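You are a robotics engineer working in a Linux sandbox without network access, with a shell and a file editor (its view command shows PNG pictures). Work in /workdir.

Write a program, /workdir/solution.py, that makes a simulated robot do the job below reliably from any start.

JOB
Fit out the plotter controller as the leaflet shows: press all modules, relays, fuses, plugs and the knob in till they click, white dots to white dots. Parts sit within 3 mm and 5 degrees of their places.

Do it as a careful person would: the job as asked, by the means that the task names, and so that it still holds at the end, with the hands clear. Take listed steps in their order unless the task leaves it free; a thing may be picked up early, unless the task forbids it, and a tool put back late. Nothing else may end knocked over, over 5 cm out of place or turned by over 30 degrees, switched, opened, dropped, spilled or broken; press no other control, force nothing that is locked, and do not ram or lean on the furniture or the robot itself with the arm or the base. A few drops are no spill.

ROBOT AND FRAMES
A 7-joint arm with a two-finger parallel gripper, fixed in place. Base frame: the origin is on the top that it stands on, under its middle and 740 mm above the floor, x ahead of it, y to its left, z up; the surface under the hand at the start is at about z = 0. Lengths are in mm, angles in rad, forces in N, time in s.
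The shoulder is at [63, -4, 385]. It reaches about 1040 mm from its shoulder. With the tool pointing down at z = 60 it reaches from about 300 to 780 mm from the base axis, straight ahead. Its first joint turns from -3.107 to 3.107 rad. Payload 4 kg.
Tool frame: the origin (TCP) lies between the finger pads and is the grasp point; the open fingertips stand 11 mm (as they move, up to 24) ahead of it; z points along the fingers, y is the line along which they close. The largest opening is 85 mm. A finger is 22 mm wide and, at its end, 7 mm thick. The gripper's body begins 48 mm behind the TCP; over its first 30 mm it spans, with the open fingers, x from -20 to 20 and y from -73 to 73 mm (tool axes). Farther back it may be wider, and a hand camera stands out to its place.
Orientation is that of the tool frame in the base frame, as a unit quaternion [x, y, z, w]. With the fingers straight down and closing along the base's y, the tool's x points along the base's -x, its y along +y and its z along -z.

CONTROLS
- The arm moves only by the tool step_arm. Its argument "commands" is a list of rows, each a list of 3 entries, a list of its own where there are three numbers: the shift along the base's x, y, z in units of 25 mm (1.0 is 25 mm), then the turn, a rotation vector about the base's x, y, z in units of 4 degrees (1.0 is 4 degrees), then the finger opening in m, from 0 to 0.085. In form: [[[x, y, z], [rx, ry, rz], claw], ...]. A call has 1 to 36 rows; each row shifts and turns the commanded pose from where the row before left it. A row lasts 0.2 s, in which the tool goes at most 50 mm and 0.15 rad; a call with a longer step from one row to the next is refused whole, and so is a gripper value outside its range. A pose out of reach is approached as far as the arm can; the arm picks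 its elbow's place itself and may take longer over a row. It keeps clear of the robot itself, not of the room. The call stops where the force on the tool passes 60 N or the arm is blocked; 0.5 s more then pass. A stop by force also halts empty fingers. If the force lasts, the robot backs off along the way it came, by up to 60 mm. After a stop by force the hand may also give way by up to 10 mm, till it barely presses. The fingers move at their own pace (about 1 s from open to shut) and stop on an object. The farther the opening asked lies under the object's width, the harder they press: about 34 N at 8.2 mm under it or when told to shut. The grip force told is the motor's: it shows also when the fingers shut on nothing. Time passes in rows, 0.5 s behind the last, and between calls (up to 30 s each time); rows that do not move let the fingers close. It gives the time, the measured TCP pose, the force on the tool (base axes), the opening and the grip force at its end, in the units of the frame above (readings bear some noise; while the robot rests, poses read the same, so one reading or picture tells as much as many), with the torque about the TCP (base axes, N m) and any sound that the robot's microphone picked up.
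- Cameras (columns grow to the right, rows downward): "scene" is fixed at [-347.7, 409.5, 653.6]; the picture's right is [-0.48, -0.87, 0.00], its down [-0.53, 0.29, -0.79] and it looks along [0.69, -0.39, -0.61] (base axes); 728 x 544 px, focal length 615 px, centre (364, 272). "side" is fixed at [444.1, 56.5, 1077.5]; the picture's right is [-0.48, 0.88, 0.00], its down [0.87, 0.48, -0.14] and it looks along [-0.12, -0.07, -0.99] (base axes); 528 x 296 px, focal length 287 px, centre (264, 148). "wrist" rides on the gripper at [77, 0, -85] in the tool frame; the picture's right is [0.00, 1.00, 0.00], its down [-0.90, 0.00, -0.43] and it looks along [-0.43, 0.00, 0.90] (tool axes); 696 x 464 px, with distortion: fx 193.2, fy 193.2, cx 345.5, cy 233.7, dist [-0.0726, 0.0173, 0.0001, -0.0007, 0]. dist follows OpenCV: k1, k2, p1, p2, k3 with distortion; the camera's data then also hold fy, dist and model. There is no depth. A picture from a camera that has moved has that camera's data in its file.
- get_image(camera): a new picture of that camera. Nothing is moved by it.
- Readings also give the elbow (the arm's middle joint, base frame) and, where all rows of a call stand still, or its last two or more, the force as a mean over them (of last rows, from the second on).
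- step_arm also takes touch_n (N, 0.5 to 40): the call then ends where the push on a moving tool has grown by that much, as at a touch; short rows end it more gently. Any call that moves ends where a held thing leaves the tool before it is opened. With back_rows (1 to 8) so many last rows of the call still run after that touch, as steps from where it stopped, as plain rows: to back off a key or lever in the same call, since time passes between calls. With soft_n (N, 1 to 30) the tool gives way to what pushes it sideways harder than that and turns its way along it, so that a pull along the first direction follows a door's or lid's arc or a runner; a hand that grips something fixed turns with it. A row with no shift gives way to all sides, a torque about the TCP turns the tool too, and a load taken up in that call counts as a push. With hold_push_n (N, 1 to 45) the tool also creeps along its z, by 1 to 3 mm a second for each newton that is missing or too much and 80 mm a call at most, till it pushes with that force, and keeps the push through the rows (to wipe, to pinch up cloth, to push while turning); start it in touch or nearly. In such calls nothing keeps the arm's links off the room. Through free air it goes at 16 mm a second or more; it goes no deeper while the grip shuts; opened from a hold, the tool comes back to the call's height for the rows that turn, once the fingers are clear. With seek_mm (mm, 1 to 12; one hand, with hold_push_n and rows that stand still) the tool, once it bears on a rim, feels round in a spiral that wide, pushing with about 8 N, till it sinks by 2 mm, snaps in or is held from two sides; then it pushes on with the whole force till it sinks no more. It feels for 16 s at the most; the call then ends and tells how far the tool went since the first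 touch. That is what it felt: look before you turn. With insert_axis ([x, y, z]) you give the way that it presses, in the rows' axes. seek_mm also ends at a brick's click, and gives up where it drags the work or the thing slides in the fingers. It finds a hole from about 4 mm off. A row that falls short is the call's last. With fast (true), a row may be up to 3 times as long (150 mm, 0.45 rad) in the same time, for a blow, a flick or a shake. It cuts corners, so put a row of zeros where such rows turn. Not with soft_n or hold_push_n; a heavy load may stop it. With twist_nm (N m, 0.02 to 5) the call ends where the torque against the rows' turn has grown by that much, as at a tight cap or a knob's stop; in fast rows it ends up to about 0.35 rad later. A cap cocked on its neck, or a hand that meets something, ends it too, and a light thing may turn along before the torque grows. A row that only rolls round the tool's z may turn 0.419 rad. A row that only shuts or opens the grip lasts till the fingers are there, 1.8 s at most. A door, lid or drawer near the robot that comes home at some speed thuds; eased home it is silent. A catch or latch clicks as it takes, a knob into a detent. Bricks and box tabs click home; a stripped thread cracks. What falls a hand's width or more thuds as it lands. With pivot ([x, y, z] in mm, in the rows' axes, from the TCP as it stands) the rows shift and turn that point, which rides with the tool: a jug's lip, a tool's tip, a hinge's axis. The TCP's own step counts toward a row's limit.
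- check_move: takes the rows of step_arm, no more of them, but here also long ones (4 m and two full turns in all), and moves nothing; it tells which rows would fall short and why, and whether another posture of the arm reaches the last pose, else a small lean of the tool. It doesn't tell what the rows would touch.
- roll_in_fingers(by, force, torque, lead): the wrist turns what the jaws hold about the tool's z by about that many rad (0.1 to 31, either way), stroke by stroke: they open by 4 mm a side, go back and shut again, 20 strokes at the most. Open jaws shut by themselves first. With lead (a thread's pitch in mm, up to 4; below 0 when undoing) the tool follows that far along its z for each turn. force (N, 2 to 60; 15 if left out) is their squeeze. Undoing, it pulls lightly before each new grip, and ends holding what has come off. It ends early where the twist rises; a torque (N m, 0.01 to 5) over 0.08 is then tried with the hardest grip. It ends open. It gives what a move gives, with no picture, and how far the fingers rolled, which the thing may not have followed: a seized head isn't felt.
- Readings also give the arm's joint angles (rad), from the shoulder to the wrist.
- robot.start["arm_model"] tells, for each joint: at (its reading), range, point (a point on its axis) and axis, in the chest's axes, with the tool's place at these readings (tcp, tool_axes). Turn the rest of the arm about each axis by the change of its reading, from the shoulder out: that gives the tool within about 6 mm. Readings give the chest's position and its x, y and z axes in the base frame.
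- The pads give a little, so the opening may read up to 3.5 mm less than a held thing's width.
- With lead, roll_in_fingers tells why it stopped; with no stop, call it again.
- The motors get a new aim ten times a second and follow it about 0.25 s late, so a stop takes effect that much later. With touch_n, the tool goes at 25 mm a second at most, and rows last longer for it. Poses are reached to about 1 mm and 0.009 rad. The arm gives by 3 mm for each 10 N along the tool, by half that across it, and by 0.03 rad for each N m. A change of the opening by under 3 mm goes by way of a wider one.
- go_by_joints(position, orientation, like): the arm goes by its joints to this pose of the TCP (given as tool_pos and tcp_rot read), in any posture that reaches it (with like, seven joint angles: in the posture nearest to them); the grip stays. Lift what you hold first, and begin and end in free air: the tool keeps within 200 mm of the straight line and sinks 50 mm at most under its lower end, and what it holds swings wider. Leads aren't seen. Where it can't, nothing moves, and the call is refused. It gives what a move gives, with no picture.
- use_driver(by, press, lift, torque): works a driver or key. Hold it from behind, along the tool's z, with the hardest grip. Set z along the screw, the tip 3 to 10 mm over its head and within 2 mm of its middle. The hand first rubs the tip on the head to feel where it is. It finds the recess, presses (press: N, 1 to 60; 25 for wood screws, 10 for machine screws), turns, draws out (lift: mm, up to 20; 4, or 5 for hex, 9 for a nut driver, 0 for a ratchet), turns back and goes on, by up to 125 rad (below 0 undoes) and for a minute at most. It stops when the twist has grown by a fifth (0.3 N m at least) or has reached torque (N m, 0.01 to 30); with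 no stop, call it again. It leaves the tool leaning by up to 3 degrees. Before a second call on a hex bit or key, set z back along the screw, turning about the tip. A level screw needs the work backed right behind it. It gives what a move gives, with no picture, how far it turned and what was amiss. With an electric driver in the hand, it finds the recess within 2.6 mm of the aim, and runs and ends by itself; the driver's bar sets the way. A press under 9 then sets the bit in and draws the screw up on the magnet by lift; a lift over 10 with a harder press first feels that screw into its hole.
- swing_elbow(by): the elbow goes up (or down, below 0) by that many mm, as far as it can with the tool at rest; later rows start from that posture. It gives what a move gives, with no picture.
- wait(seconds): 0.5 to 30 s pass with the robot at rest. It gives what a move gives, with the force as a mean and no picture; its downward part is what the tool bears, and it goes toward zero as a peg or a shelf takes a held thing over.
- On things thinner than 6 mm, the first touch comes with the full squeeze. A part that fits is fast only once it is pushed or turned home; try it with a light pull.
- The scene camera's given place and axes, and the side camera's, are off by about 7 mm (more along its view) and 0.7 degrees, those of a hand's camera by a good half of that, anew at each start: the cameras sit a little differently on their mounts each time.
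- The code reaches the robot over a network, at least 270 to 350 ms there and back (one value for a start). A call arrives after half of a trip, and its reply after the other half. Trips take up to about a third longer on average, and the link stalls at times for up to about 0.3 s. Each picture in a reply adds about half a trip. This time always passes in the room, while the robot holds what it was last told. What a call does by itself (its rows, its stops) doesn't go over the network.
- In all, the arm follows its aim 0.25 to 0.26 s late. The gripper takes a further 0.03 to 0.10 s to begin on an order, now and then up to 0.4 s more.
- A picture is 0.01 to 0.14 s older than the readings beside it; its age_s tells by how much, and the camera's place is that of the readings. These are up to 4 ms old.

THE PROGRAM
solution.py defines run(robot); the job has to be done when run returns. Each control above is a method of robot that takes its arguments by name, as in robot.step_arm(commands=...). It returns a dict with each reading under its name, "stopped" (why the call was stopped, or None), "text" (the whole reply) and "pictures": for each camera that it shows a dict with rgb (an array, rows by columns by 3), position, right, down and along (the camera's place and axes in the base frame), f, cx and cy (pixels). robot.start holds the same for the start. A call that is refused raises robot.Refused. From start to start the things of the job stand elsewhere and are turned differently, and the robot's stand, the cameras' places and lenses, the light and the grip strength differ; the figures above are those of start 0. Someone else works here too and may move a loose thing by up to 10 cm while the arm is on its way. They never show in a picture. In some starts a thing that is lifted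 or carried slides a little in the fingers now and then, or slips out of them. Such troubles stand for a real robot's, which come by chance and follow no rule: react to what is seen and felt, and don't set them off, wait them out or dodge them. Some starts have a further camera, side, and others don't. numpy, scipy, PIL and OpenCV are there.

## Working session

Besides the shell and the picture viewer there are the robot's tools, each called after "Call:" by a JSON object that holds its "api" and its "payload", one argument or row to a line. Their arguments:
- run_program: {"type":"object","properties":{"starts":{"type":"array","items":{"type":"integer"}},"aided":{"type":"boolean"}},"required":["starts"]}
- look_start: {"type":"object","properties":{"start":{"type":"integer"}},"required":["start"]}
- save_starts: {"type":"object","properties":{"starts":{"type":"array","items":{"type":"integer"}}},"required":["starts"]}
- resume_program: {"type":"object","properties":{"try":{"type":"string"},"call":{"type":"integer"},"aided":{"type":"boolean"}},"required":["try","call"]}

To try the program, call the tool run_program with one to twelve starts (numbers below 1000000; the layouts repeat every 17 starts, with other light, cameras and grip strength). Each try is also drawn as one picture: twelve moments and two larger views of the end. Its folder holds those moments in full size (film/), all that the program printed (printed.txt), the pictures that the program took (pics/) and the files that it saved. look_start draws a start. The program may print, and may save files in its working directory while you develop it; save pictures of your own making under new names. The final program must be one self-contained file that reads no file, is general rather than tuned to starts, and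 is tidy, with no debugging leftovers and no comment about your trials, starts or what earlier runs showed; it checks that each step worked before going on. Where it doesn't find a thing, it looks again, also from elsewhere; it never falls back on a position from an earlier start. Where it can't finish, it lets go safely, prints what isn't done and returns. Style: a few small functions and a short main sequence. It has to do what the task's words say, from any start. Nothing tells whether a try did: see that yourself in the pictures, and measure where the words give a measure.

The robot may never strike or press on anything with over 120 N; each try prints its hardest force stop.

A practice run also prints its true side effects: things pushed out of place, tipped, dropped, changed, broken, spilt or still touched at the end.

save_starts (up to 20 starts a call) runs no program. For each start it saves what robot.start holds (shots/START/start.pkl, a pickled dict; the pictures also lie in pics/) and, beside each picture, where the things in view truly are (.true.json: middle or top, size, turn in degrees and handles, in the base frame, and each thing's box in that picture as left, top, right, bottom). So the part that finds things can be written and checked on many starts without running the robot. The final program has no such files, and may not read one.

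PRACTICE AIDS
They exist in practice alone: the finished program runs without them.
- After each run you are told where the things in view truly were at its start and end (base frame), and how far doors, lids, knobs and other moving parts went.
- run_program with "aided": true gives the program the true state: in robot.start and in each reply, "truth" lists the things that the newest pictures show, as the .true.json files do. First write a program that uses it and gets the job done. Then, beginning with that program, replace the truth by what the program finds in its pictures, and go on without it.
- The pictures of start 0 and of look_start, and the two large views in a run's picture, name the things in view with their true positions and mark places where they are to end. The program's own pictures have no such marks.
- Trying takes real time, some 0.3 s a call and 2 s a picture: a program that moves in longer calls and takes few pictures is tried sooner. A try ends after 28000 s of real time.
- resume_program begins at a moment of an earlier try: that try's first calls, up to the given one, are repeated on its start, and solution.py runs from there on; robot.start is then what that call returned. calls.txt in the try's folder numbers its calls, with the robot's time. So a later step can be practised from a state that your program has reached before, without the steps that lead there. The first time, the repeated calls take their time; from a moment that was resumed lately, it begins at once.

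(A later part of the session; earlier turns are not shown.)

```bash
cd /workdir; wc -l src/*.py; cat build.py; cat src/a_base.py src/b_things.py src/c_arm.py
```

```text
  191 src/a_base.py
  122 src/b_things.py
  245 src/c_arm.py
  133 src/d_see.py
  129 src/e_fit.py
  176 src/f_parts.py
  233 src/g_bench.py
  174 src/h_grasp.py
  205 src/i_job.py
 1608 total
import glob,sys
def source(extra=()):
    return ''.join(open(f).read() for f in sorted(glob.glob('/workdir/src/*.py'))+list(extra))
if __name__=='__main__':
    open('/workdir/lib.py','w').write(source())
    open('/workdir/solution.py','w').write(source(sys.argv[1:]).rstrip()+'\n')
"""Fits out the plotter controller: finds each part, stands it up if need be, and presses it into its socket.

Lengths are in mm, forces in N and angles in degrees, except for joint angles. A pose is a 4 x 4 matrix.
"""
import contextlib
import copy
import functools
import itertools
from dataclasses import dataclass, field

import cv2
import numpy as np
from scipy import ndimage
from scipy.optimize import least_squares
from scipy.spatial.transform import Rotation

X, Y, Z = np.eye(3)


class Setback(Exception):
    """A step did not work out; the caller looks again and tries anew."""


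class NoWay(Setback):
    """The arm cannot get there."""


# ---------------------------------------------------------------- geometry

def unit(v):
    return v / np.maximum(np.linalg.norm(v, axis=-1, keepdims=True), 1e-9)


def make_pose(axes, origin):
    axes, origin = np.asarray(axes, float), np.asarray(origin, float)
    pose = np.zeros(np.broadcast_shapes(axes.shape[:-2], origin.shape[:-1]) + (4, 4))
    pose[..., :3, :3], pose[..., :3, 3], pose[..., 3, 3] = axes, origin, 1
    return pose


def shift(by):
    return make_pose(np.eye(3), by)


def turn(axis, degrees=1.0):
    vectors = np.radians(degrees)[..., None] * np.asarray(axis, float)
    axes = Rotation.from_rotvec(vectors.reshape(-1, 3)).as_matrix()
    return make_pose(axes.reshape(vectors.shape + (3,)), np.zeros(3))


def flat_pose(place):
    """The pose on the table for (x, y, yaw)."""
    place = np.asarray(place, float)
    return shift(place * (1, 1, 0)) @ turn(Z, place[..., 2])


def nudged(pose, step):
    """The pose shifted by step[:3] and turned about its own origin by step[3:], both in base axes."""
    return make_pose(turn(step[3:])[:3, :3] @ pose[:3, :3], pose[:3, 3] + step[:3])


def step_between(start, goal):
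    spin = Rotation.from_matrix(goal[:3, :3] @ start[:3, :3].T).as_rotvec(degrees=True)
    return np.r_[goal[:3, 3] - start[:3, 3], spin]


def apply(pose, points):
    return np.asarray(points, float) @ np.swapaxes(pose[..., :3, :3], -1, -2) + pose[..., None, :3, 3]


def heading(v):
    return np.degrees(np.arctan2(v[..., 1], v[..., 0]))


def grid(*axes):
    return np.stack(np.meshgrid(*axes, indexing='ij'), -1).reshape(-1, len(axes)).astype(float)


inverse = np.linalg.inv


def heights(poses, halves):
    """The lowest and highest levels of boxes."""
    reach = (np.abs(poses[..., 2, :3]) * halves).sum(-1)
    return poses[..., 2, 3] - reach, poses[..., 2, 3] + reach


@dataclass
class Boxes:
    """Oriented boxes, for telling what would touch what."""
    poses: np.ndarray
    halves: np.ndarray

    def __add__(self, other):
        return Boxes(np.concatenate([self.poses, other.poses]), np.concatenate([self.halves, other.halves]))

    def above(self, level):
        """The boxes that reach above the level."""
        tall = heights(self.poses, self.halves)[1] > level
        return Boxes(self.poses[tall], self.halves[tall])

    def distances(self, points):
        """From each point to each box."""
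        planes, points = np.float32(inverse(self.poses)).transpose(1, 2, 0), np.float32(points)
        outside = np.array([np.abs(points @ plane[:3] + plane[3]) - half for plane, half in zip(planes, np.float32(self.halves.T))])
        return np.sqrt((np.maximum(outside, 0) ** 2).sum(0)) + np.minimum(outside.max(0), 0)

    def leave_sight(self, target, eyes):
        """For each eye, whether the boxes leave it a free view of the target."""
        return self.distances(target + np.linspace(0.3, 1, 15)[:, None, None] * (eyes - target)).min((0, 2)) > 8

    def gaps(self, movers, poses, limit):
        """For each pose of the movers, their least gap to these boxes, up to the limit."""
        if len(poses) > 400:
            return np.concatenate([self.gaps(movers, half, limit) for half in np.array_split(poses, 2)])
        placed = poses[:, None] @ movers.poses
        near = self.distances(placed[..., :3, 3]) < np.linalg.norm(movers.halves, axis=1)[:, None] + limit
        near &= heights(placed, movers.halves)[0][..., None] < heights(self.poses, self.halves)[1] + limit
        pose, mover, box = np.nonzero(near)
        relative = inverse(self.poses)[box] @ placed[pose, mover]
        own = np.swapaxes(relative[:, :3, :3], 1, 2)
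        axes = np.concatenate([np.broadcast_to(np.eye(3), own.shape), own]
                              + [unit(np.cross(own, edge) + 1e-6) for edge in (X, Y, Z)], 1)
        apart = (np.abs(axes @ relative[:, :3, 3:]) - np.abs(axes) @ self.halves[box, :, None]
                 - np.abs(axes @ relative[:, :3, :3]) @ movers.halves[mover, :, None])
        least = np.full(len(poses), float(limit))
        np.minimum.at(least, pose, apart[..., 0].max(1, initial=-np.inf))
        return least


def box(material, x, y, z, round_about=-1):
    """A solid; each span is (from, to) or a half width about zero. It is a cylinder if given an axis."""
    spans = [span if isinstance(span, tuple) else (-span, span) for span in (x, y, z)]
    return material, np.sort(spans), round_about


def about(middle, half):
    return middle - half, middle + half


def ring(material, x, y, half_x, half_y, wall, z):
    return ([box(material, about(x + side * (half_x - wall / 2), wall / 2), about(y, half_y), z) for side in (-1, 1)]
            + [box(material, about(x, half_x), about(y + side * (half_y - wall / 2), wall / 2), z) for side in (-1, 1)])


def disc(material, x, y, radius, z):
    return box(material, about(x, radius), about(y, radius), z, 2)


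class Model:
    """A rigid thing made of boxes and cylinders."""

    def __init__(self, solids):
        names, spans, round_about = zip(*solids)
        self.solids, self.spans, self.round_about = solids, np.array(spans, float), np.array(round_about)
        self.materials, self.made_of = np.unique(names, return_inverse=True)
        self.low, self.high = self.spans[..., 0].min(0), self.spans[..., 1].max(0)
        self.middle, self.radius = (self.low + self.high) / 2, np.linalg.norm(self.high - self.low) / 2

    def shifted(self, by):
        return [(name, spans + np.array(by)[:, None], axis) for name, spans, axis in self.solids]

    def boxes(self, pose=np.eye(4), margin=0.0):
        return Boxes(pose @ shift(self.spans.mean(2)), np.ptp(self.spans, axis=2) / 2 + margin)

    def hull(self, pose=np.eye(4), margin=0.0):
        return Boxes(pose @ shift([self.middle]), np.array([(self.high - self.low) / 2 + margin]))

    def lowest(self, pose):
        boxes = self.boxes(pose)
        return heights(boxes.poses, boxes.halves)[0].min()

    def cast(self, origin, rays):
        """For unit rays from one point: how far they go, and the face hit (3 * material + axis; -1 for none)."""
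        rays, ends = np.float32(rays + 1e-7), np.float32(self.spans - origin[:, None])
        grazing = (ends[..., 0] * ends[..., 1]).sum(1)
        solid, ray = np.nonzero(ends.mean(2) @ rays.T > np.where(grazing > 0, np.abs(grazing) ** 0.5, -np.inf)[:, None])
        (low, high), ways = ends.T.take(solid, 2), rays.T.take(ray, 1)
        enter, leave = np.minimum(low / ways, high / ways), np.maximum(low / ways, high / ways)
        for axis in set(self.round_about) - {-1}:
            across = np.ix_([axis - 1, axis - 2], self.round_about[solid] == axis)
            (u, v), (du, dv) = (low[across] + high[across]) / 2, ways[across]
            inside = (du * du + dv * dv) * (high[across][0] - u) ** 2 - (u * dv - v * du) ** 2
            root = np.sign(inside) * np.sqrt(np.abs(inside))
            enter[across], leave[across] = ((u * du + v * dv + side * root) / (du * du + dv * dv) for side in (-1, 1))
        reach = enter.max(0)
        hits = np.flatnonzero((reach < leave.min(0)) & (reach > 0))
        hits = hits[np.argsort(-reach[hits])]
        depth, face = np.full(len(rays), np.inf, np.float32), np.full(len(rays), -1)
        depth[ray[hits]], face[ray[hits]] = reach[hits], 3 * self.made_of[solid[hits]] + enter[:, hits].argmax(0)
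        return depth, face

# ---------------------------------------------------------------- what the things look like

COLOURS = dict(table=(130, 151, 166), wood=(200, 184, 156), grey=(95, 97, 105), white=(215, 215, 215),
               black=(25, 25, 27), pcb=(38, 98, 62), print=(100, 130, 108), ink=(35, 60, 45), green=(55, 150, 80),
               orange=(205, 110, 50), red=(175, 55, 55), yellow=(210, 175, 55), blue=(45, 90, 175),
               purple=(90, 50, 125), metal=(150, 148, 148), gold=(150, 125, 75), screen=(35, 38, 42), text=(115, 140, 190))
COLOURS.update({'dark ' + name: 0.75 * np.array(COLOURS[name]) for name in ('green', 'orange')})

LEAFLET_LEAN = turn(X, 60)
LEAFLET = Model([box('white', 210, (0, 300), (-2, 0))]
                + [box(name, x, y, (0, 0.1)) for name, x, y in (
                    ('ink', (-190, -115), (198, 238)), ('ink', (-78, 26), (22, 77)), ('ink', (77, 176), (12, 79)),
                    ('print', (-86, -14), (195, 232)), ('print', (2, 66), (184, 216)), ('print', (114, 190), (195, 235)),
                    ('print', (-200, -132), (99, 150)), ('print', (-65, 182), (99, 161)), ('print', (-200, -101), (10, 75)))])
LEAFLET_STAND = Model([box('white', 210, (3, 155), (0, 3))])
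BIN = Model([box('white', (-305, -x), (y, 462), (z, 78)) for x, y, z in ((0, 22, 30), (9, 9, 30), (22, 0, 30), (8, 22, 0))]
            + [box('contents', (-305, -45), (50, 462), (78, 140))])
BIN_SIGHT = Model([box('white', (-6, 0), (0, 462), (0, 75)), box('white', (-150, 0), (0, 6), (0, 75)),
                   box('table', (-5, 22), (-40, 440), (-1, 0)), box('table', (-100, 22), (-40, 5), (-1, 0))])
WALLS = Model([box('wall', (-500, 1300), (480, 700), (0, 1500)), box('wall', (1070, 1300), (-600, 700), (0, 1500))])
TABLE = Model([box('table', 2000, 2000, (-50, 0))])
SURVEY = np.array([(130 + 240 * i, -200 + 140 * side * (-1) ** i, 0) for i in range(4) for side in (1, -1)])

TRAY_TOP = 9.0
TRAY_SIGHT = Model([box('wood', 115, 120, (0, TRAY_TOP)), box('table', 145, 165, (-1, 0))])
TRAY_PLACES = shift([-262 * X, 262 * X])
NESTS = ([(x, 78.5, 10.4, 13, 3) for x in (-78, -26, 26, 78)] + [(-55, -5, 22, 11.7, 3), (46, -5, 16.2, 15, 3)],
         [(x, 78.5, 13, 7, 5) for x in (-78, -26, 26, 78)] + [(-78, 5, 10.5, 7, 5)]
         + [(x, 5, 11.6, 4.7, 6.3) for x in (-10, 50.5)] + [(x, -70, 9.3, 10.8, 4) for x in (-70, -10)])
TRAYS = [Model([box('wood', 115, 120, (0, TRAY_TOP))]
               + [wall for *nest, height in nests for wall in ring('grey', *nest, 2.5, (TRAY_TOP, TRAY_TOP + height))])
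         for nests in NESTS]


@dataclass(eq=False)
class Kind:
    """A kind of part, with its origin amid the tips of its pins.

    Fitted, it has the board's axes and its origin lies seat above the circuit board. Spins are the turns about its z
    that leave it the same, and rests the (roll, pitch) in which it can lie. A match under least_match may be chance.
    """
    name: str
    colour: str
    model: Model
    socket: Model
    places: list
    seat: float
    spins: tuple = (0,)
    rests: tuple = ((0, 0), (90, 0), (-90, 0), (0, 90), (0, -90), (180, 0))
    more_handles: tuple = ()
    least_match: float = 0.38


def pins(xs, ys, length):
    return [box('gold', about(x, 0.35), about(y, 0.35), (0, length)) for x in xs for y in ys]


def row(count, pitch=2.54):
    return (np.arange(count) - (count - 1) / 2) * pitch


def plug(name, colour, poles, places):
    half = 2.5 * poles
    return Kind(name, colour, Model(
        [box(colour, half, 6, (7.9, 22)), box('dark ' + colour, half - 1.5, 3, (0, 7.9))]
        + [disc('black', x, 1, 1.65, (21, 22.02)) for x in row(poles, 5.08)]
        + [box('metal', about(x, 1.9), (-6.02, -5), about(16, 1.9), 1) for x in row(poles, 5.08)]),
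        Model(ring(colour, 0, 0, half + 0.9, 4.85, 1.5, (0, 10))), places, 2.9)


def fuse(colour, place):
    return Kind(colour + ' fuse', colour, Model(
        [box(colour, 9.4, 2.4, (6.6, 18.7))] + [box('metal', about(x, 2.4), 0.4, (0, 6.6)) for x in (-4.65, 4.65)]),
        Model([box('black', 9.15, 2.45, (0, 9.2)), box(colour, 13.6, 6.5, (0, 0.02))]), [place], 3.2, (0, 180), ((90, 0),))


MOTOR_PLUG = plug('motor plug', 'green', 4, [(x, 54) for x in (-80, -38, 4, 46)])
POWER_PLUG = plug('power plug', 'orange', 3, [(86, 54)])
DRIVER = Kind('driver', 'purple', Model(
    [box('metal', 6, (-4, 9), (10.3, 21.8)), box('purple', 7.5, 10.15, (8.6, 10.3)),
     disc('white', -3.1, -7.5, 1.9, (10, 10.32)), disc('white', 3.6, -7.6, 1.4, (10, 11.3))]
    + [box('black', about(x, 1.15), 10.1, (6.1, 8.6)) for x in (-6.35, 6.35)] + pins((-6.35, 6.35), row(8), 6.1)),
    Model([box('black', about(x, 1.85), 10.8, (0, 8.2)) for x in (-6.35, 6.35)]
          + [disc('black', 0, 3, 2.8, (0, 7.5)), disc('white', -3, -14.7, 2.3, (0, 0.02))]),
    [(x, 10) for x in (-80, -38, 4, 46)], 2.1, rests=((0, 0), (-96, 0), (118, 0), (0, 98), (0, -98), (180, 0)),
    more_handles=(box('edges', 7.5, 10.15, (7, 10.3)),), least_match=0.24)
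PROCESSOR = Kind('processor', 'red', Model(
    [box('red', 22.4, 8.9, (12.7, 14.3)), box('metal', (-22.9, -15.4), 3.7, (14.3, 18.3)),
     disc('white', -11, -5, 1.95, (14, 14.32)), box('metal', about(14.4, 2.2), 2, (14.3, 15.8)),
     box('black', about(1.4, 4.5), 4.5, (14.3, 15.3))]
    + [box('black', 18.8, about(y, 1.25), (6.6, 12.7)) for y in (-7.62, 7.62)] + pins(row(15), (-7.62, 7.62), 6.6)),
    Model([box('black', 19.6, about(y, 1.85), (0, 8.1)) for y in (-7.62, 7.62)] + [disc('white', -11, -13.5, 2.3, (0, 0.02))]),
    [(-76, -42)], 1.9, more_handles=(box('edges', 18.8, 8.9, (6.6, 14.3)),))
DISPLAY = Kind('display', 'black', Model(
    [box('grey', 19.8, 13.7, (6, 15.9)), box('screen', 17, (-7, 10.8), (15, 15.92)), disc('white', -14.2, -10.4, 1.9, (15, 15.92))]
    + pins(row(10), [11], 6) + pins(row(4), [-11], 6)),
    Model([box('black', 13.2, about(11, 1.95), (0, 8.1)), box('black', 5.6, about(-11, 1.95), (0, 8.1)),
           disc('white', -14, -18, 2.3, (0, 0.02))]), [(-18, -42)], 2.4)
RELAY = Kind('relay', 'blue', Model(
    [box('blue', 7.45, 9.3, (6.5, 21.8)), box('white', 7, (5.2, 8.2), (21, 21.82)), box('text', 5.2, (-2.6, -0.4), (21, 21.82))]
    + pins(row(5), [6.5], 6.5) + pins(row(2), [-6.5], 6.5)),
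    Model([box('black', 6.95, about(6.5, 1.95), (0, 8.1)), box('black', 3.15, about(-6.5, 1.95), (0, 8.1)),
           box('white', 7.6, about(12, 1.55), (0, 0.02))]), [(56, -44), (88, -44)], 2.3)
KNOB = Kind('knob', 'black', Model([disc('black', 0, 0, 9.1, (0, 15.9)), disc('metal', 0, 0, 8, (15, 16.1))]),
< truncated lines 313-316 >
...Y, RELAY, KNOB)

PCB = 20.0
BOARD_BASE = Model([box('grey', 115, 80, (0, 10)), box('pcb', 105, 70, (10, PCB))])
BOARD = Model(BOARD_BASE.solids + [solid for kind in LEAFLET_ORDER for place in kind.places
                                   for solid in kind.socket.shifted((*place, PCB))])
BOARD_SIGHTS = [(x, y, PCB) for x, y in ((-70, 40), (70, 40), (70, -40), (-70, -40), (0, 0))]
DOTS = [(x, -4.7, PCB, 2.3) for x in (-83, -41, 1, 43)] + [(-32, -59.9, PCB, 2.3)]
SCREWS = [(x, y, PCB + 0.9, 2.5) for x in (-100, 100) for y in (-65, 65)]
VIAS = [(x, y, PCB, 0.8) for x, y in (
    (-87.3, 39.3), (-43.6, 41.6), (19.1, 40.6), (7.8, 31.3), (34.5, 33.8), (56.9, 40.8), (-67.6, -12), (-56.8, -1.3),
    (-19.8, -5), (3.6, -27.7), (5.7, -33.9), (5.4, -43.1), (-46.3, -48.9), (45, -24.3), (60.7, -14.8), (-97, -27.7),
    (-65.3, 11.1), (-63.7, 20.8))]
MARKS = np.array(DOTS + SCREWS + VIAS)

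# ---------------------------------------------------------------- the arm and its hand

SHOULDER, UPPER_ARM, FOREARM, WRIST_TO_TCP = np.array([60, 0, 384.8]), 420.8, 314.4, 309.5
CAMERA_MOUNT = shift((76.9, 0, -84.7)) @ turn(Y, -25.5) @ turn(Z, 90)
POINTING_DOWN = turn(Y, 180)
STAND = Model([box('plate', (-90, 120), (-128, 212), (70, 100)), box('foot', (-95, 105), 95, (0, 70)),
               box('column', about(60, 45), 45, (100, 300)), box('pole', about(-52, 30), about(172, 30), (100, 1500)),
               box('flange', about(-52, 44), about(172, 44), (100, 115)), box('head', about(-52, 90), about(172, 90), (790, 1500))])
TRUNK = Model([box('room for the shoulder', about(60, 85), 85, (130, 480))]).boxes()


def tip_reach(opening):
    """How far the fingertips stand ahead of the TCP."""
    return np.sqrt(57.15 ** 2 - (opening / 2 - 5.2) ** 2) - 32.95


def hand_model(opening, sweep=0.0):
    """The pads exactly, the rest with room to spare, while the fingers open further by sweep."""
    tip, inner = tip_reach(opening), (opening + sweep) / 2
    solids = [box(name, width, (side * opening / 2, side * (inner + thick)), (tip - back, tip - front))
              for name, width, thick, back, front in (('pad', 11, 7, 38, 0), ('finger', 11, 15, 42, 6),
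                                                      ('knuckle', 17, 34, 62, 38)) for side in (-1, 1)]
    solids += [box('links', width, min(inner + out, 77), (-100, tip - front))
               for width, out, front in ((22, 20, 54), (17, 46, 56), (17, 58, 72))]
    return Model(solids + [box('body', 41, 43, (-215, -92)), box('connector', (-59, -30), 24, (-128, -76)),
                           box('camera', (38, 103), 18, (-128, -76)), box('sensor', (30, 84), 54, (-168, -124))])


def wrist_of(poses):
    """From the shoulder to the wrist, for each pose of the tool."""
    return poses[:, :3, 3] - WRIST_TO_TCP * poses[:, :3, 2] - SHOULDER


class Kinematics:
    def __init__(self, start):
        model = start['arm_model']
        chest = np.array(start['chest position'])
        self.rest, self.axes = np.array(model['at']), unit(np.array(model['axis']))
        self.points, self.limits = np.array(model['point']) + chest, np.array(model['range'])
        self.limits[0, 1] = 2.1  # The arm cannot get past the pole beside it.
        self.tool = make_pose(Rotation.from_matrix(np.transpose(model['tool_axes'])).as_matrix(), model['tcp'] + chest)

    def forward(self, joints):
        """The tool's pose and the joints' places for each row of joint angles."""
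        chain, places = np.eye(4), []
        for point, axis, angle in zip(self.points, self.axes, np.degrees(joints - self.rest).T):
            chain = chain @ shift(point) @ turn(axis, angle) @ shift(-point)
            places.append(apply(chain, [point])[:, 0])
        return chain @ self.tool, np.stack(places, 1)

    @staticmethod
    def backward(poses, swivel, flipped):
        """Joint angles with the elbow swung out by swivel, leaving aside the links' small sideways offsets."""
        def euler(m, near):
            angles = np.stack([np.arctan2(m[:, 1, 2], m[:, 0, 2]), np.arccos(np.clip(m[:, 2, 2], -1, 1)),
                               np.arctan2(m[:, 2, 1], -m[:, 2, 0])], 1)
            other = np.cos(angles[:, 0] - near) < 0
            angles[other] = angles[other] * (1, -1, 1) + (np.pi, 0, np.pi)
            return (angles + np.pi) % (2 * np.pi) - np.pi

        wrist = wrist_of(poses)
        span, bearing = np.linalg.norm(wrist, axis=1), heading(wrist)
        bend = np.arccos(np.clip((span ** 2 - UPPER_ARM ** 2 - FOREARM ** 2) / (2 * UPPER_ARM * FOREARM), -1, 1))
        lean = np.arccos(wrist[:, 2] / span) - np.arctan2(FOREARM * np.sin(bend), UPPER_ARM + FOREARM * np.cos(bend))
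        upper = turn(unit(wrist), swivel) @ turn(Z, bearing) @ turn(Y, np.degrees(lean))
        hand = np.swapaxes(upper @ turn(Y, np.degrees(bend)), 1, 2) @ poses @ turn(Z, 180)
        return np.c_[euler(upper, np.radians(bearing)) * (1, 1, -1), bend, euler(hand, np.pi * flipped) * (-1, 1, -1)]

    def pulled(self, joints, pose):
        """The posture near these joint angles that comes closest to the pose."""
        for _ in range(12):
            here, *moved = self.forward(joints + np.r_[np.zeros((1, 7)), 1e-3 * np.eye(7)])[0]
            weights = np.repeat((1, 5), 3)
            slopes = np.transpose([step_between(here, there) * weights for there in moved]) * 1e3
            step = slopes.T @ np.linalg.solve(slopes @ slopes.T + 400 * np.eye(6), step_between(here, pose) * weights)
            joints = np.clip(joints + step / max(1, 4 * np.abs(step).max()), *(self.limits + (0.06, -0.06)).T)
            joints[3] = max(joints[3], 0.3)
        return joints

    def slack(self, joints):
        """How far the tightest joint is from its end, or the elbow from being stretched."""
        room = np.minimum(joints - self.limits[:, 0], self.limits[:, 1] - joints)
        room[..., 3] = np.minimum(2 * room[..., 3], joints[..., 3] - 0.25)
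        return room.min(-1)

    @staticmethod
    def link_gaps(places, obstacles):
        """How far the links stay from the obstacles, and the wrist from the shoulder."""
        share = np.linspace(0.2, 1, 7)[:, None, None]
        beads = np.concatenate([places[:, a] + share * (places[:, b] - places[:, a]) for a, b in ((1, 3), (3, 5), (5, 6))])
        column = SHOULDER * (1, 1, 0) + np.clip(beads[13:, :, 2:], 100, SHOULDER[2]) * Z
        return np.minimum(obstacles.above(50).distances(beads).min((0, 2)) - 52, np.linalg.norm(beads[13:] - column, axis=2).min(0) - 115)

    def postures(self, paths, obstacles, current):
        """For each path of poses, the cost of the best posture along it (inf for none) and its first joint angles."""
        costs, chosen = np.full(len(paths), np.inf), np.zeros((len(paths), 7))
        if not len(paths):
            return costs, chosen
        for swivel, flipped in itertools.product((0, 12, -12, 25, -25, 40, -40, 55, -55, 70, -70), (0, 1)):
            joints = self.backward(paths.reshape(-1, 4, 4), swivel, flipped).reshape(len(paths), -1, 7)
            slack = self.slack(joints).min(1)
            nimble = np.hypot(np.sin(joints[..., 5]), 0.5 * np.cos(joints[..., 4])).min(1)
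            cost = (abs(swivel) / 40 + 0.05 * np.abs(joints[:, 0] - current).max(1) + 3 * np.maximum(np.abs(joints[:, 0, 4]) - 1.8, 0)
                    + 5 * np.maximum(0.3 - slack, 0) + 5 * np.maximum(0.35 - nimble, 0))
            smooth = np.abs(np.diff(joints, axis=1)).max((1, 2), initial=0) < 0.7
            rows = np.flatnonzero((slack > 0.08) & smooth & (cost < costs))
            if len(rows):
                gaps = self.link_gaps(self.forward(joints[rows].reshape(-1, 7))[1], obstacles)
                rows = rows[gaps.reshape(len(rows), -1).min(1) > 15]
                costs[rows], chosen[rows] = cost[rows], joints[rows, 0]
        return costs, chosen

    def waypoints(self, start, goal):
        """The start, the goal, and postures that may be of use on the way."""
        nodes = [start, goal]
        line = np.linspace(start, goal, 5)
        poses = self.forward(line)[0]
        for joints, pose in zip(line[::4], poses[::4]):
            outward = unit((pose[:3, 3] - SHOULDER) * (1, 1, 0))
            ways = np.array([(0, 40), (0, 110), (0, 260), (70, 0), (-70, 20), (120, 120), (-120, 120)]) @ (outward, Z)
            for by in (*ways, -90 * pose[:3, 2]):
                nodes.append(self.pulled(joints, shift(by) @ pose))
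            nodes += [np.r_[np.radians(heading(outward)), 0.1, 0, 1.5, other[4:]] for other in (start, goal)]
        nodes += [np.r_[0.7 * joints[0], joints[1:]] for joints in nodes]
        poses[:, :3, 3] = np.linspace(poses[0, :3, 3], poses[-1, :3, 3], 5) + 25 * Z
        return np.array(nodes + [self.pulled(joints, pose) for joints, pose in zip(line[1:-1], poses[1:-1])])

    def route(self, start, goal, hand, obstacles):
        """Postures from start to goal such that turning the joints evenly between them touches nothing."""
        def gaps(joints):
            poses, places = self.forward(joints)
            return np.minimum((obstacles + TRUNK).gaps(hand, poses, 18), self.link_gaps(places, obstacles) + 8)

        nodes = self.waypoints(start, goal)
        tools = self.forward(np.linspace(nodes[:, None], nodes, 3).reshape(-1, 7))[0][:, :3, 3].reshape(3, len(nodes), -1, 3)
        lengths = 0.3 + np.linalg.norm(nodes[:, None] - nodes, axis=2) + np.linalg.norm(np.diff(tools, axis=0), axis=3).sum(0) / 120
        needed = np.full(len(nodes), 17.0)
        needed[:2] = gaps(nodes[:2]) - 2
        reached, queue = {}, [(0.0, [0])]
        while queue and 1 not in reached:
            queue.sort(key=lambda entry: -entry[0] - (entry[1][-1] != 1) * lengths[entry[1][-1], 1])
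            length, path = queue.pop()
            a, b = ([0] + path)[-2:]
            if b in reached:
                continue
            share = np.linspace(0, 1, int(9 * lengths[a, b]))
            if (gaps(nodes[a] + share[:, None] * (nodes[b] - nodes[a])) >= min(needed[a], needed[b])).all():
                reached[b] = path
                queue += [(length + lengths[b, c], path + [c]) for c in range(len(nodes)) if c not in reached]
        if 1 not in reached:
            raise NoWay('no free way for the arm')
        return [joints for a, b in itertools.pairwise(nodes[reached[1]]) for joints in self.legs(a, b)]

    def legs(self, start, goal):
        """Splits a joint move until the tool neither strays far from the straight line nor sinks."""
        way = self.forward(np.linspace(start, goal, 15))[0][:, :3, 3]
        if np.abs(way - np.linspace(way[0], way[-1], 15)).max() < 110 and way[:, 2].min() > way[[0, -1], 2].min() - 30:
            return [goal]
        return self.legs(start, (start + goal) / 2) + self.legs((start + goal) / 2, goal)


class Arm:
    """Moves the robot and keeps its newest readings. The pose of a held part is given in the tool's frame."""

    def __init__(self, robot):
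        self.robot, self.kinematics = robot, Kinematics(robot.start)
        self.mount, self.gains, self.held, self.clicks = CAMERA_MOUNT, np.ones(3), None, 0
        self.read(robot.start)
        self.aim, self.asked = self.pose, min(self.opening, 85.0)

    def read(self, reply):
        self.pose = make_pose(Rotation.from_quat(reply['tcp_rot']).as_matrix(), reply['tool_pos'])
        self.joints, self.opening = np.array(reply['joint angles']), reply['grip_width']
        self.force = np.array(reply.get('mean force', reply['ft_force']))
        self.stopped = reply['stopped']
        self.clicks += sum(line.startswith('heard') and ('snap' in line or 'click' in line) for line in reply['text'].splitlines())
        if self.stopped:
            self.aim = self.pose
        if self.held and (self.opening < 2.5 or 'left the tool' in (self.stopped or '')):
            name, self.held = self.held.kind.name, None
            raise Setback(f'the {name} slipped out of the fingers')

    def send(self, steps, **options):
        rows = [[(step[:3] / 25).tolist(), (step[3:] / 4).tolist(), float(self.asked) / 1000] for step in steps]
        self.read(self.robot.step_arm(commands=rows, **options))

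    def glide(self, goal, pace=12.0, rest=1, **options):
        """Goes straight to the goal, by pace mm a row."""
        step = step_between(self.aim, goal)
        count = int(min(max(np.linalg.norm(step[:3]) / pace, np.linalg.norm(step[3:]) / 4), 34 - rest)) + 1
        self.aim = goal
        self.send([step / count] * count + [np.zeros(6)] * rest, **options)

    def settle(self, goal, **options):
        """Goes to the goal and corrects what the fingertips miss it by."""
        self.glide(nudged(self.aim, step_between(self.pose, goal)), rest=2, **options)
        for _ in range(6):
            if np.abs(apply(goal, [25 * Z]) - apply(self.pose, [25 * Z])).max() < 0.45 or self.stopped:
                break
            self.glide(nudged(self.aim, 0.6 * step_between(self.pose, goal)))

    def set_fingers(self, opening):
        self.asked = np.clip(opening, 0, 85)
        self.send([np.zeros(6)] * 3)

    def hand(self):
        boxes = hand_model(self.opening).boxes()
        return boxes + self.held.kind.model.hull(self.held.pose) if self.held else boxes

    def swing(self, joints):
        """Turns the joints evenly to these angles; if that is refused, leads the tool the same way and returns False."""
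        count = int(min(12 * np.abs(joints - self.joints).sum() + 2, 37))
        way = self.kinematics.forward(np.linspace(self.joints, joints, count))[0]
        self.aim = way[-1]
        try:
            self.read(self.robot.go_by_joints(position=self.aim[:3, 3].tolist(), like=joints.tolist(),
                                              orientation=Rotation.from_matrix(self.aim[:3, :3]).as_quat().tolist()))
            return True
        except self.robot.Refused:
            with contextlib.suppress(self.robot.Refused):
                self.send([step_between(*pair) for pair in itertools.pairwise(way)], touch_n=10)
            self.aim = self.pose
            return False

    def travel(self, pose, joints, obstacles):
        """Goes round the obstacles to the pose, in about that posture."""
        goal = self.kinematics.pulled(joints, pose)
        for _ in range(3):
            for joints in self.kinematics.route(self.joints, goal, self.hand(), obstacles):
                before = self.joints
                arrived = self.swing(joints)
                if self.stopped or np.linalg.norm(self.force) > 8:
                    self.swing(before)
                    raise Setback('the arm met something on its way')
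                if not arrived:
                    break
            else:
                return
        raise NoWay('the robot refuses to go there')

    def look(self):
        picture = self.robot.get_image(camera='wrist')['pictures']['wrist']
        return View({**picture, 'rgb': picture['rgb'] * self.gains}, self.opening, self.mount, self.joints)
```

```bash
cd /workdir; sed -n 104,112p src/b_things.py; cat src/d_see.py src/e_fit.py
```

```text
           box('white', 7.6, about(12, 1.55), (0, 0.02))]), [(56, -44), (88, -44)], 2.3)
KNOB = Kind('knob', 'black', Model([disc('black', 0, 0, 9.1, (0, 15.9)), disc('metal', 0, 0, 8, (15, 16.1))]),
            Model([box('metal', 5.5, 5.5, (0, 6)), disc('metal', 0, 0, 4.3, (6, 10)), disc('metal', 0, 0, 2.9, (10, 22))]),
            [(25, -44)], 12, tuple(range(0, 360, 15)), ((0, 0), (90, 0), (180, 0)))
LEAFLET_ORDER = (MOTOR_PLUG, POWER_PLUG, DRIVER, fuse('yellow', (86, -10)), fuse('red', (86, 22)),
                 PROCESSOR, DISPLAY, RELAY, KNOB)

PCB = 20.0
BOARD_BASE = Model([box('grey', 115, 80, (0, 10)), box('pcb', 105, 70, (10, PCB))])

# ---------------------------------------------------------------- pictures

def tones(rgb):
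    """Log brightness, red against green, and yellow against blue."""
    return np.log(np.float32(rgb) + 12) @ np.float32([[1 / 3, 1, 0.5], [1 / 3, -1, 0.5], [1 / 3, 0, -1]])


def sample(image, pixels):
    """The image's values at (..., 2) pixels; zero outside of it."""
    flat = pixels.reshape(-1, 2).astype(np.float32)
    rows = np.resize(flat, (len(flat) // 1024 + 1, 1024, 2))
    values = cv2.remap(image, rows, None, cv2.INTER_LINEAR)
    return values.reshape((-1,) + image.shape[2:])[:len(flat)].reshape(pixels.shape[:-1] + image.shape[2:])


class View:
    """A picture, with the known things that may hide others; for the hand's camera, give the opening and the mount."""

    def __init__(self, picture, opening=None, mount=CAMERA_MOUNT, joints=None):
        axes = np.transpose([picture['right'], picture['down'], picture['along']])
        self.tool = make_pose(Rotation.from_matrix(axes).as_matrix(), picture['position']) @ inverse(CAMERA_MOUNT)
        self.camera, self.rgb = self.tool @ mount, np.float32(picture['rgb'])
        self.focal = np.array([picture['f'], picture.get('fy', picture['f'])])
        self.centre, self.lens = np.array([picture['cx'], picture['cy']]), np.array(picture.get('dist', np.zeros(5)), float)
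        self.free = np.pad(np.ones(self.rgb[4:, 4:, 0].shape, np.uint8), 2)
        self.things, self.joints, self.opening = [], joints, opening
        if opening is not None:
            solids = hand_model(opening).solids
            self.things.append((Model(solids[:2]), self.tool))
            self.mask(Model(solids[4:]), self.tool)

    def mask(self, model, pose):
        """Leaves out what the model covers."""
        height, width = self.free.shape
        rays = self.rays(grid(np.arange(1.5, height, 4), np.arange(1.5, width, 4))[:, ::-1])
        _, face = model.cast((self.camera - pose)[:3, 3] @ pose[:3, :3], rays @ pose[:3, :3])
        self.free = self.free & cv2.erode(cv2.resize(np.uint8(face < 0).reshape(height // 4, -1), (width, height)), np.ones((5, 5)))

    def rays(self, pixels):
        bent = (np.asarray(pixels, float) - self.centre) / self.focal
        flat = cv2.undistortPointsIter(bent[:, None], np.eye(3), self.lens, None, None, (cv2.TERM_CRITERIA_COUNT, 15, 0))
        return unit(np.c_[flat[:, 0], np.ones(len(flat))]) @ self.camera[:3, :3].T

    def project(self, points):
        local = (points - self.camera[:3, 3]) @ self.camera[:3, :3]
        x, y = (np.clip(local[..., i] / np.maximum(local[..., 2], 1e-3), -4, 4) for i in (0, 1))
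        k1, k2, p1, p2, k3 = self.lens
        square = x * x + y * y
        scale = 1 + square * (k1 + square * (k2 + square * k3)) + 2 * (p1 * y + p2 * x)
        return np.stack([x * scale + p2 * square, y * scale + p1 * square], -1) * self.focal + self.centre

    def shows(self, points):
        return sample(self.free, self.project(points)) > 0


# ---------------------------------------------------------------- finding the large things

def surface(model, spacing, facing=Z):
    """Points on the model as seen from afar, with their tones."""
    across = np.arange(-model.radius, model.radius, spacing)
    slanted = turn(facing, 17)[:3, :3] @ np.c_[np.cross(Y, facing), Y]
    eye = model.middle + 3000 * facing
    rays = unit(model.middle + grid(across, across) @ slanted.T - eye)
    depth, face = model.cast(eye, rays)
    hit = face >= 0
    return eye + depth[hit, None] * rays[hit], tones([COLOURS[model.materials[f // 3]] for f in face[hit]])


def likeness(points, expected, places, views, step):
    """For each (x, y, yaw), how well the pictures' tones at the points correlate with the expected ones."""
    weights, total, count = np.float32((0.4, 1, 1)), 0, 0
    world = np.float32(apply(flat_pose(places), points))
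    for view in views:
        pixels = view.project(world)
        seen = np.float32(sample(view.free, pixels))[..., None]
        blur = max(0.6, 0.3 * step * view.focal[0] / view.camera[2, 3])
        found = sample(cv2.GaussianBlur(tones(view.rgb), (0, 0), blur), pixels)
        number = seen.sum(1, keepdims=True) + 1e-3
        a, b = ((v - (v * seen).sum(1, keepdims=True) / number) * seen * weights for v in (found, expected))
        total, count = total + 2 * (a * b).sum((1, 2)), count + (a * a + b * b).sum((1, 2))
    return total / (count + 0.3 * len(points) * np.var(expected * weights, 0).sum())


def locate(surfaces, places, views, step):
    """The place at which all of the surfaces are seen best, refined on ever finer grids."""
    around = grid((-1, 0, 1), (-1, 0, 1), (-0.5, 0, 0.5))
    for keep in (12, 6, 3, 1, 1, 1, 1, 1):
        scores = np.concatenate([np.maximum([likeness(*each, some, views, step) for each in surfaces], 0).prod(0)
                                 for some in np.array_split(places, len(places) // 400 + 1)])
        best, step = places[np.argsort(-scores)[:keep]], step * 0.62
        places = (best[:, None] + step * around).reshape(-1, 3)
    return flat_pose(best[0])


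def places_in(frame, xs, ys, yaws):
    places = grid(xs, ys, yaws)
    return np.c_[apply(frame, places)[:, :2], places[:, 2] + heading(frame[:3, 0])]


def find_workplace(views):
    """The middle between the two trays, with y away from the robot and toward the leaflet."""
    points, expected = surface(TRAY_SIGHT, 24)
    places = np.concatenate([places_in(turn(Z, yaw), range(-630, 631, 30), range(120, 511, 30), [0]) for yaw in range(0, 360, 6)])
    return locate([(apply(place, points), expected) for place in TRAY_PLACES], places, views, 30)


def find_board(views, near):
    places = places_in(near, range(-160, 161, 20), range(-220, 141, 20), range(0, 360, 12))
    return locate([surface(Model(BOARD.solids + [box('table', 130, 95, (-1, 0))]), 7)], places, views, 20)


def find_leaflet(views, workplace):
    points, expected = surface(LEAFLET, 14)
    places = places_in(workplace, range(-220, 221, 20), range(60, 321, 20), range(-16, 17, 8))
    return locate([(apply(LEAFLET_LEAN, points), expected)], places, views, 20)


def find_tray(views, near):
    places = places_in(near, range(-120, 121, 20), range(-120, 121, 20), range(-30, 31, 10))
    return locate([surface(TRAY_SIGHT, 8)], places, views, 20)


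def find_bin(views, leaflet):
    places = places_in(leaflet, np.arange(-620, -220, 12), np.arange(-420, -180, 16), (-4, 0, 4))
    return locate([surface(BIN_SIGHT, 7, unit(X + Z))], places, views, 12)


def white_balance(views, leaflet):
    """The gains that make the leaflet's paper grey."""
    points = apply(leaflet, surface(LEAFLET, 10)[0])
    white = np.percentile(np.concatenate([sample(view.rgb, view.project(points))[view.shows(points)] for view in views]), 75, 0)
    return np.float32(np.clip(white.mean() / white, 0.85, 1.15))


# ---------------------------------------------------------------- fitting a model to pictures

CONTRAST = np.float32([[0.33, 0.7, 0.35], [0.33, -0.7, 0.35], [0.33, 0, -0.7]])
FREE = np.eye(6)
FLAT = FREE[[0, 1, 5]]


def blurred(image, sigma):
    return cv2.GaussianBlur(np.float32(image), (0, 0), sigma).reshape(image.shape)


def spread(image, known, sigma):
    """The local mean of the image where it is known, carried on into the rest."""
    both = np.dstack([image * known[..., None], known])
    both = blurred(both, sigma) + 1e-4 * both.mean((0, 1)) + 1e-12
    return both[..., :-1] / both[..., -1:]


def plausible(seen, own):
    """The colour nearest to the seen one that light, shade and glare can make of a material's own."""
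    level, own_level = seen.mean(-1, keepdims=True), own.mean(-1, keepdims=True)
    tint, own_tint = seen - level, own - own_level
    strength = (tint * own_tint).sum(-1, keepdims=True) / ((own_tint ** 2).sum(-1, keepdims=True) + 1)
    level = np.clip(level, 0.5 * own_level - 10, 1.5 * own_level + 25)
    expected = level + np.clip(strength, 0.45, 1.5) * own_tint
    return expected + np.clip(seen - expected, -0.04 * level, 0.04 * level)


class Patch:
    """The part of a view about a point, resampled as if the camera were aimed at it."""

    def __init__(self, view, middle, radius, spacing):
        self.eye, self.spacing = view.camera[:3, 3], spacing
        self.distance, self.along = np.linalg.norm(middle - self.eye), unit(middle - self.eye)
        across = unit(np.cross(self.along, (0.8, 0.5, 0.1)))
        self.axes, steps = np.array([across, np.cross(self.along, across)]), np.arange(-radius, radius + 0.01, spacing)
        points = middle + grid(steps, steps) @ self.axes
        self.rays, self.shape = unit(points - self.eye), (len(steps), len(steps))
        pixels = view.project(points).reshape(self.shape + (2,))
        self.rgb, self.free = sample(view.rgb, pixels), sample(view.free, pixels) > 0
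        self.pixel = spacing / np.linalg.norm(np.diff(pixels, axis=0), axis=2).mean()
        self.hidden_from = np.inf
        for model, pose in view.things:
            self.hidden_from = np.minimum(self.hidden_from, self.cast(model, pose)[0].ravel() + 3)

    def cast(self, model, pose):
        depth, face = model.cast((self.eye - pose[:3, 3]) @ pose[:3, :3], self.rays @ pose[:3, :3])
        return depth.reshape(self.shape), np.where(depth < self.hidden_from, face, -1).reshape(self.shape)

    def draw(self, model, pose, blur):
        """The patch, the model drawn over its background in the best-fitting colours, and the model's depth."""
        depth, face = self.cast(model, pose)
        faces = np.unique(face[face >= 0])
        sigma = np.hypot(blur, 0.8 * self.pixel) / self.spacing
        seen, cover = blurred(self.rgb, blur / self.spacing), blurred(face[..., None] == np.r_[-1, faces], sigma)
        ground = cover[..., :1] * spread(seen, (cover[..., 0] > 0.95) & self.free, sigma + 1.2 / self.spacing)
        own = np.float32([COLOURS[model.materials[f // 3]] for f in faces]).reshape(-1, 3)
        shares = cover[self.free, 1:]
        colours = np.linalg.solve(shares.T @ shares + 0.5 * np.eye(len(faces)), shares.T @ (seen - ground)[self.free] + 0.5 * own)
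        drawn = ground + cover[..., 1:] @ np.float32(plausible(colours, own))
        return seen, drawn, spread(np.where(face < 0, 0, depth - self.distance)[..., None], face >= 0, sigma) + self.distance

    def compare(self, model, pose, blur):
        """The misfit, and the normal equations for a step of the pose."""
        seen, drawn, depth = self.draw(model, pose, blur)
        error = (seen - drawn) @ CONTRAST
        square = (error ** 2).sum(2) / 12 ** 2
        slopes = np.stack(np.gradient(drawn @ CONTRAST, self.spacing, axis=(0, 1)), -1)
        used = self.free & ((slopes ** 2).sum((2, 3)) > 9)
        rays, depth = self.rays[used.ravel()], depth[used]
        pull = slopes[used] @ self.axes
        pull = (pull - (pull @ rays[..., None]) * self.along) * (self.distance / depth)[..., None]
        lever = np.radians(self.eye + depth * rays - pose[:3, 3])
        weight = (1 + square[used]) ** -0.5
        rows = (np.dstack([pull, np.cross(lever[:, None], pull)]) * weight[:, None, None]).reshape(-1, 6)
        return np.log1p(square[self.free]).sum() * self.spacing ** 2, rows.T @ rows, -rows.T @ (error[used] * weight[:, None]).ravel()


def refine(model, pose, patches, freedom, blurs):
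    """The pose that fits the patches best, moved only along the rows of freedom, and its misfit."""
    drift = np.zeros(6)
    for blur in blurs:
        misfit, matrix, vector = (sum(terms) for terms in zip(*(patch.compare(model, pose, blur) for patch in patches)))
        matrix = freedom @ matrix @ freedom.T
        step = np.linalg.solve(matrix + (1e-4 * np.trace(matrix) + 1) * np.eye(len(freedom)), freedom @ vector) @ freedom
        drift = 1.4 * step / max(1, np.abs(step / (1, 1, 1, 5, 5, 5)).max()) + 0.6 * drift * (drift @ vector > 0)
        pose = nudged(pose, drift)
    return pose, misfit


# ---------------------------------------------------------------- the board's marks

def sight_marks(view, board, reach):
    """The marks that are found within reach of where they are expected, and their pixels."""
    step = 0.15 + reach / 40
    wide, narrow = (step * np.arange(-count, count + 1) for count in (int((reach + 3.4) / step), int(3.4 / step)))
    matches = []
    for *mark, radius in MARKS:
        pixels = view.project(apply(board, mark + grid(wide, wide, [0]))).reshape(len(wide), -1, 2)
        spot = blurred(np.hypot(narrow, narrow[:, None]) < radius, 0.5 / step)
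        match = cv2.matchTemplate(sample(view.rgb, pixels)[..., 0], spot, cv2.TM_CCOEFF_NORMED)
        matches.append(np.maximum(match, 0) * view.shows(apply(board, [mark])))
    shifts = grid(*[row(len(matches[0]), step)] * 2, [0])
    together = shifts[sum(cv2.dilate(match, np.ones((5, 5))) ** 4 for match in matches).argmax()]
    matches = np.reshape(matches, (len(MARKS), -1)) * (np.linalg.norm(shifts - together, axis=1) < 3.5)
    good = matches.max(1) > 0.72
    return MARKS[good, :3], view.project(apply(board, (MARKS[:, :3] + shifts[matches.argmax(1)])[good]))


def fit_marks(views, board, mount, calibrate=False):
    """The board's pose and, to calibrate, the camera's true mount, with the marks that bear them out."""
    def changed(step):
        return nudged(board, step[:3] @ FLAT), nudged(mount, step[3:]) if calibrate else mount

    def errors(step):
        pose, camera = changed(step)
        for view in views:
            view.camera = view.tool @ camera
        found = [view.project(apply(pose, marks)) - pixels for view, (marks, pixels) in zip(views, sights)]
        return np.r_[np.concatenate(found).ravel(), 0.01 * step]

    for reach in (15, 8, 3, 1.5):
        sights = [sight_marks(view, board, reach) for view in views]
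        step = least_squares(errors, np.zeros(9 if calibrate else 3), loss='cauchy', f_scale=reach / 5).x
        agree = np.hypot(*errors(step)[:-len(step)].reshape(-1, 2).T) < 1
        board, mount = changed(step)
    return board, mount, np.concatenate([marks for marks, _ in sights])[agree]
```

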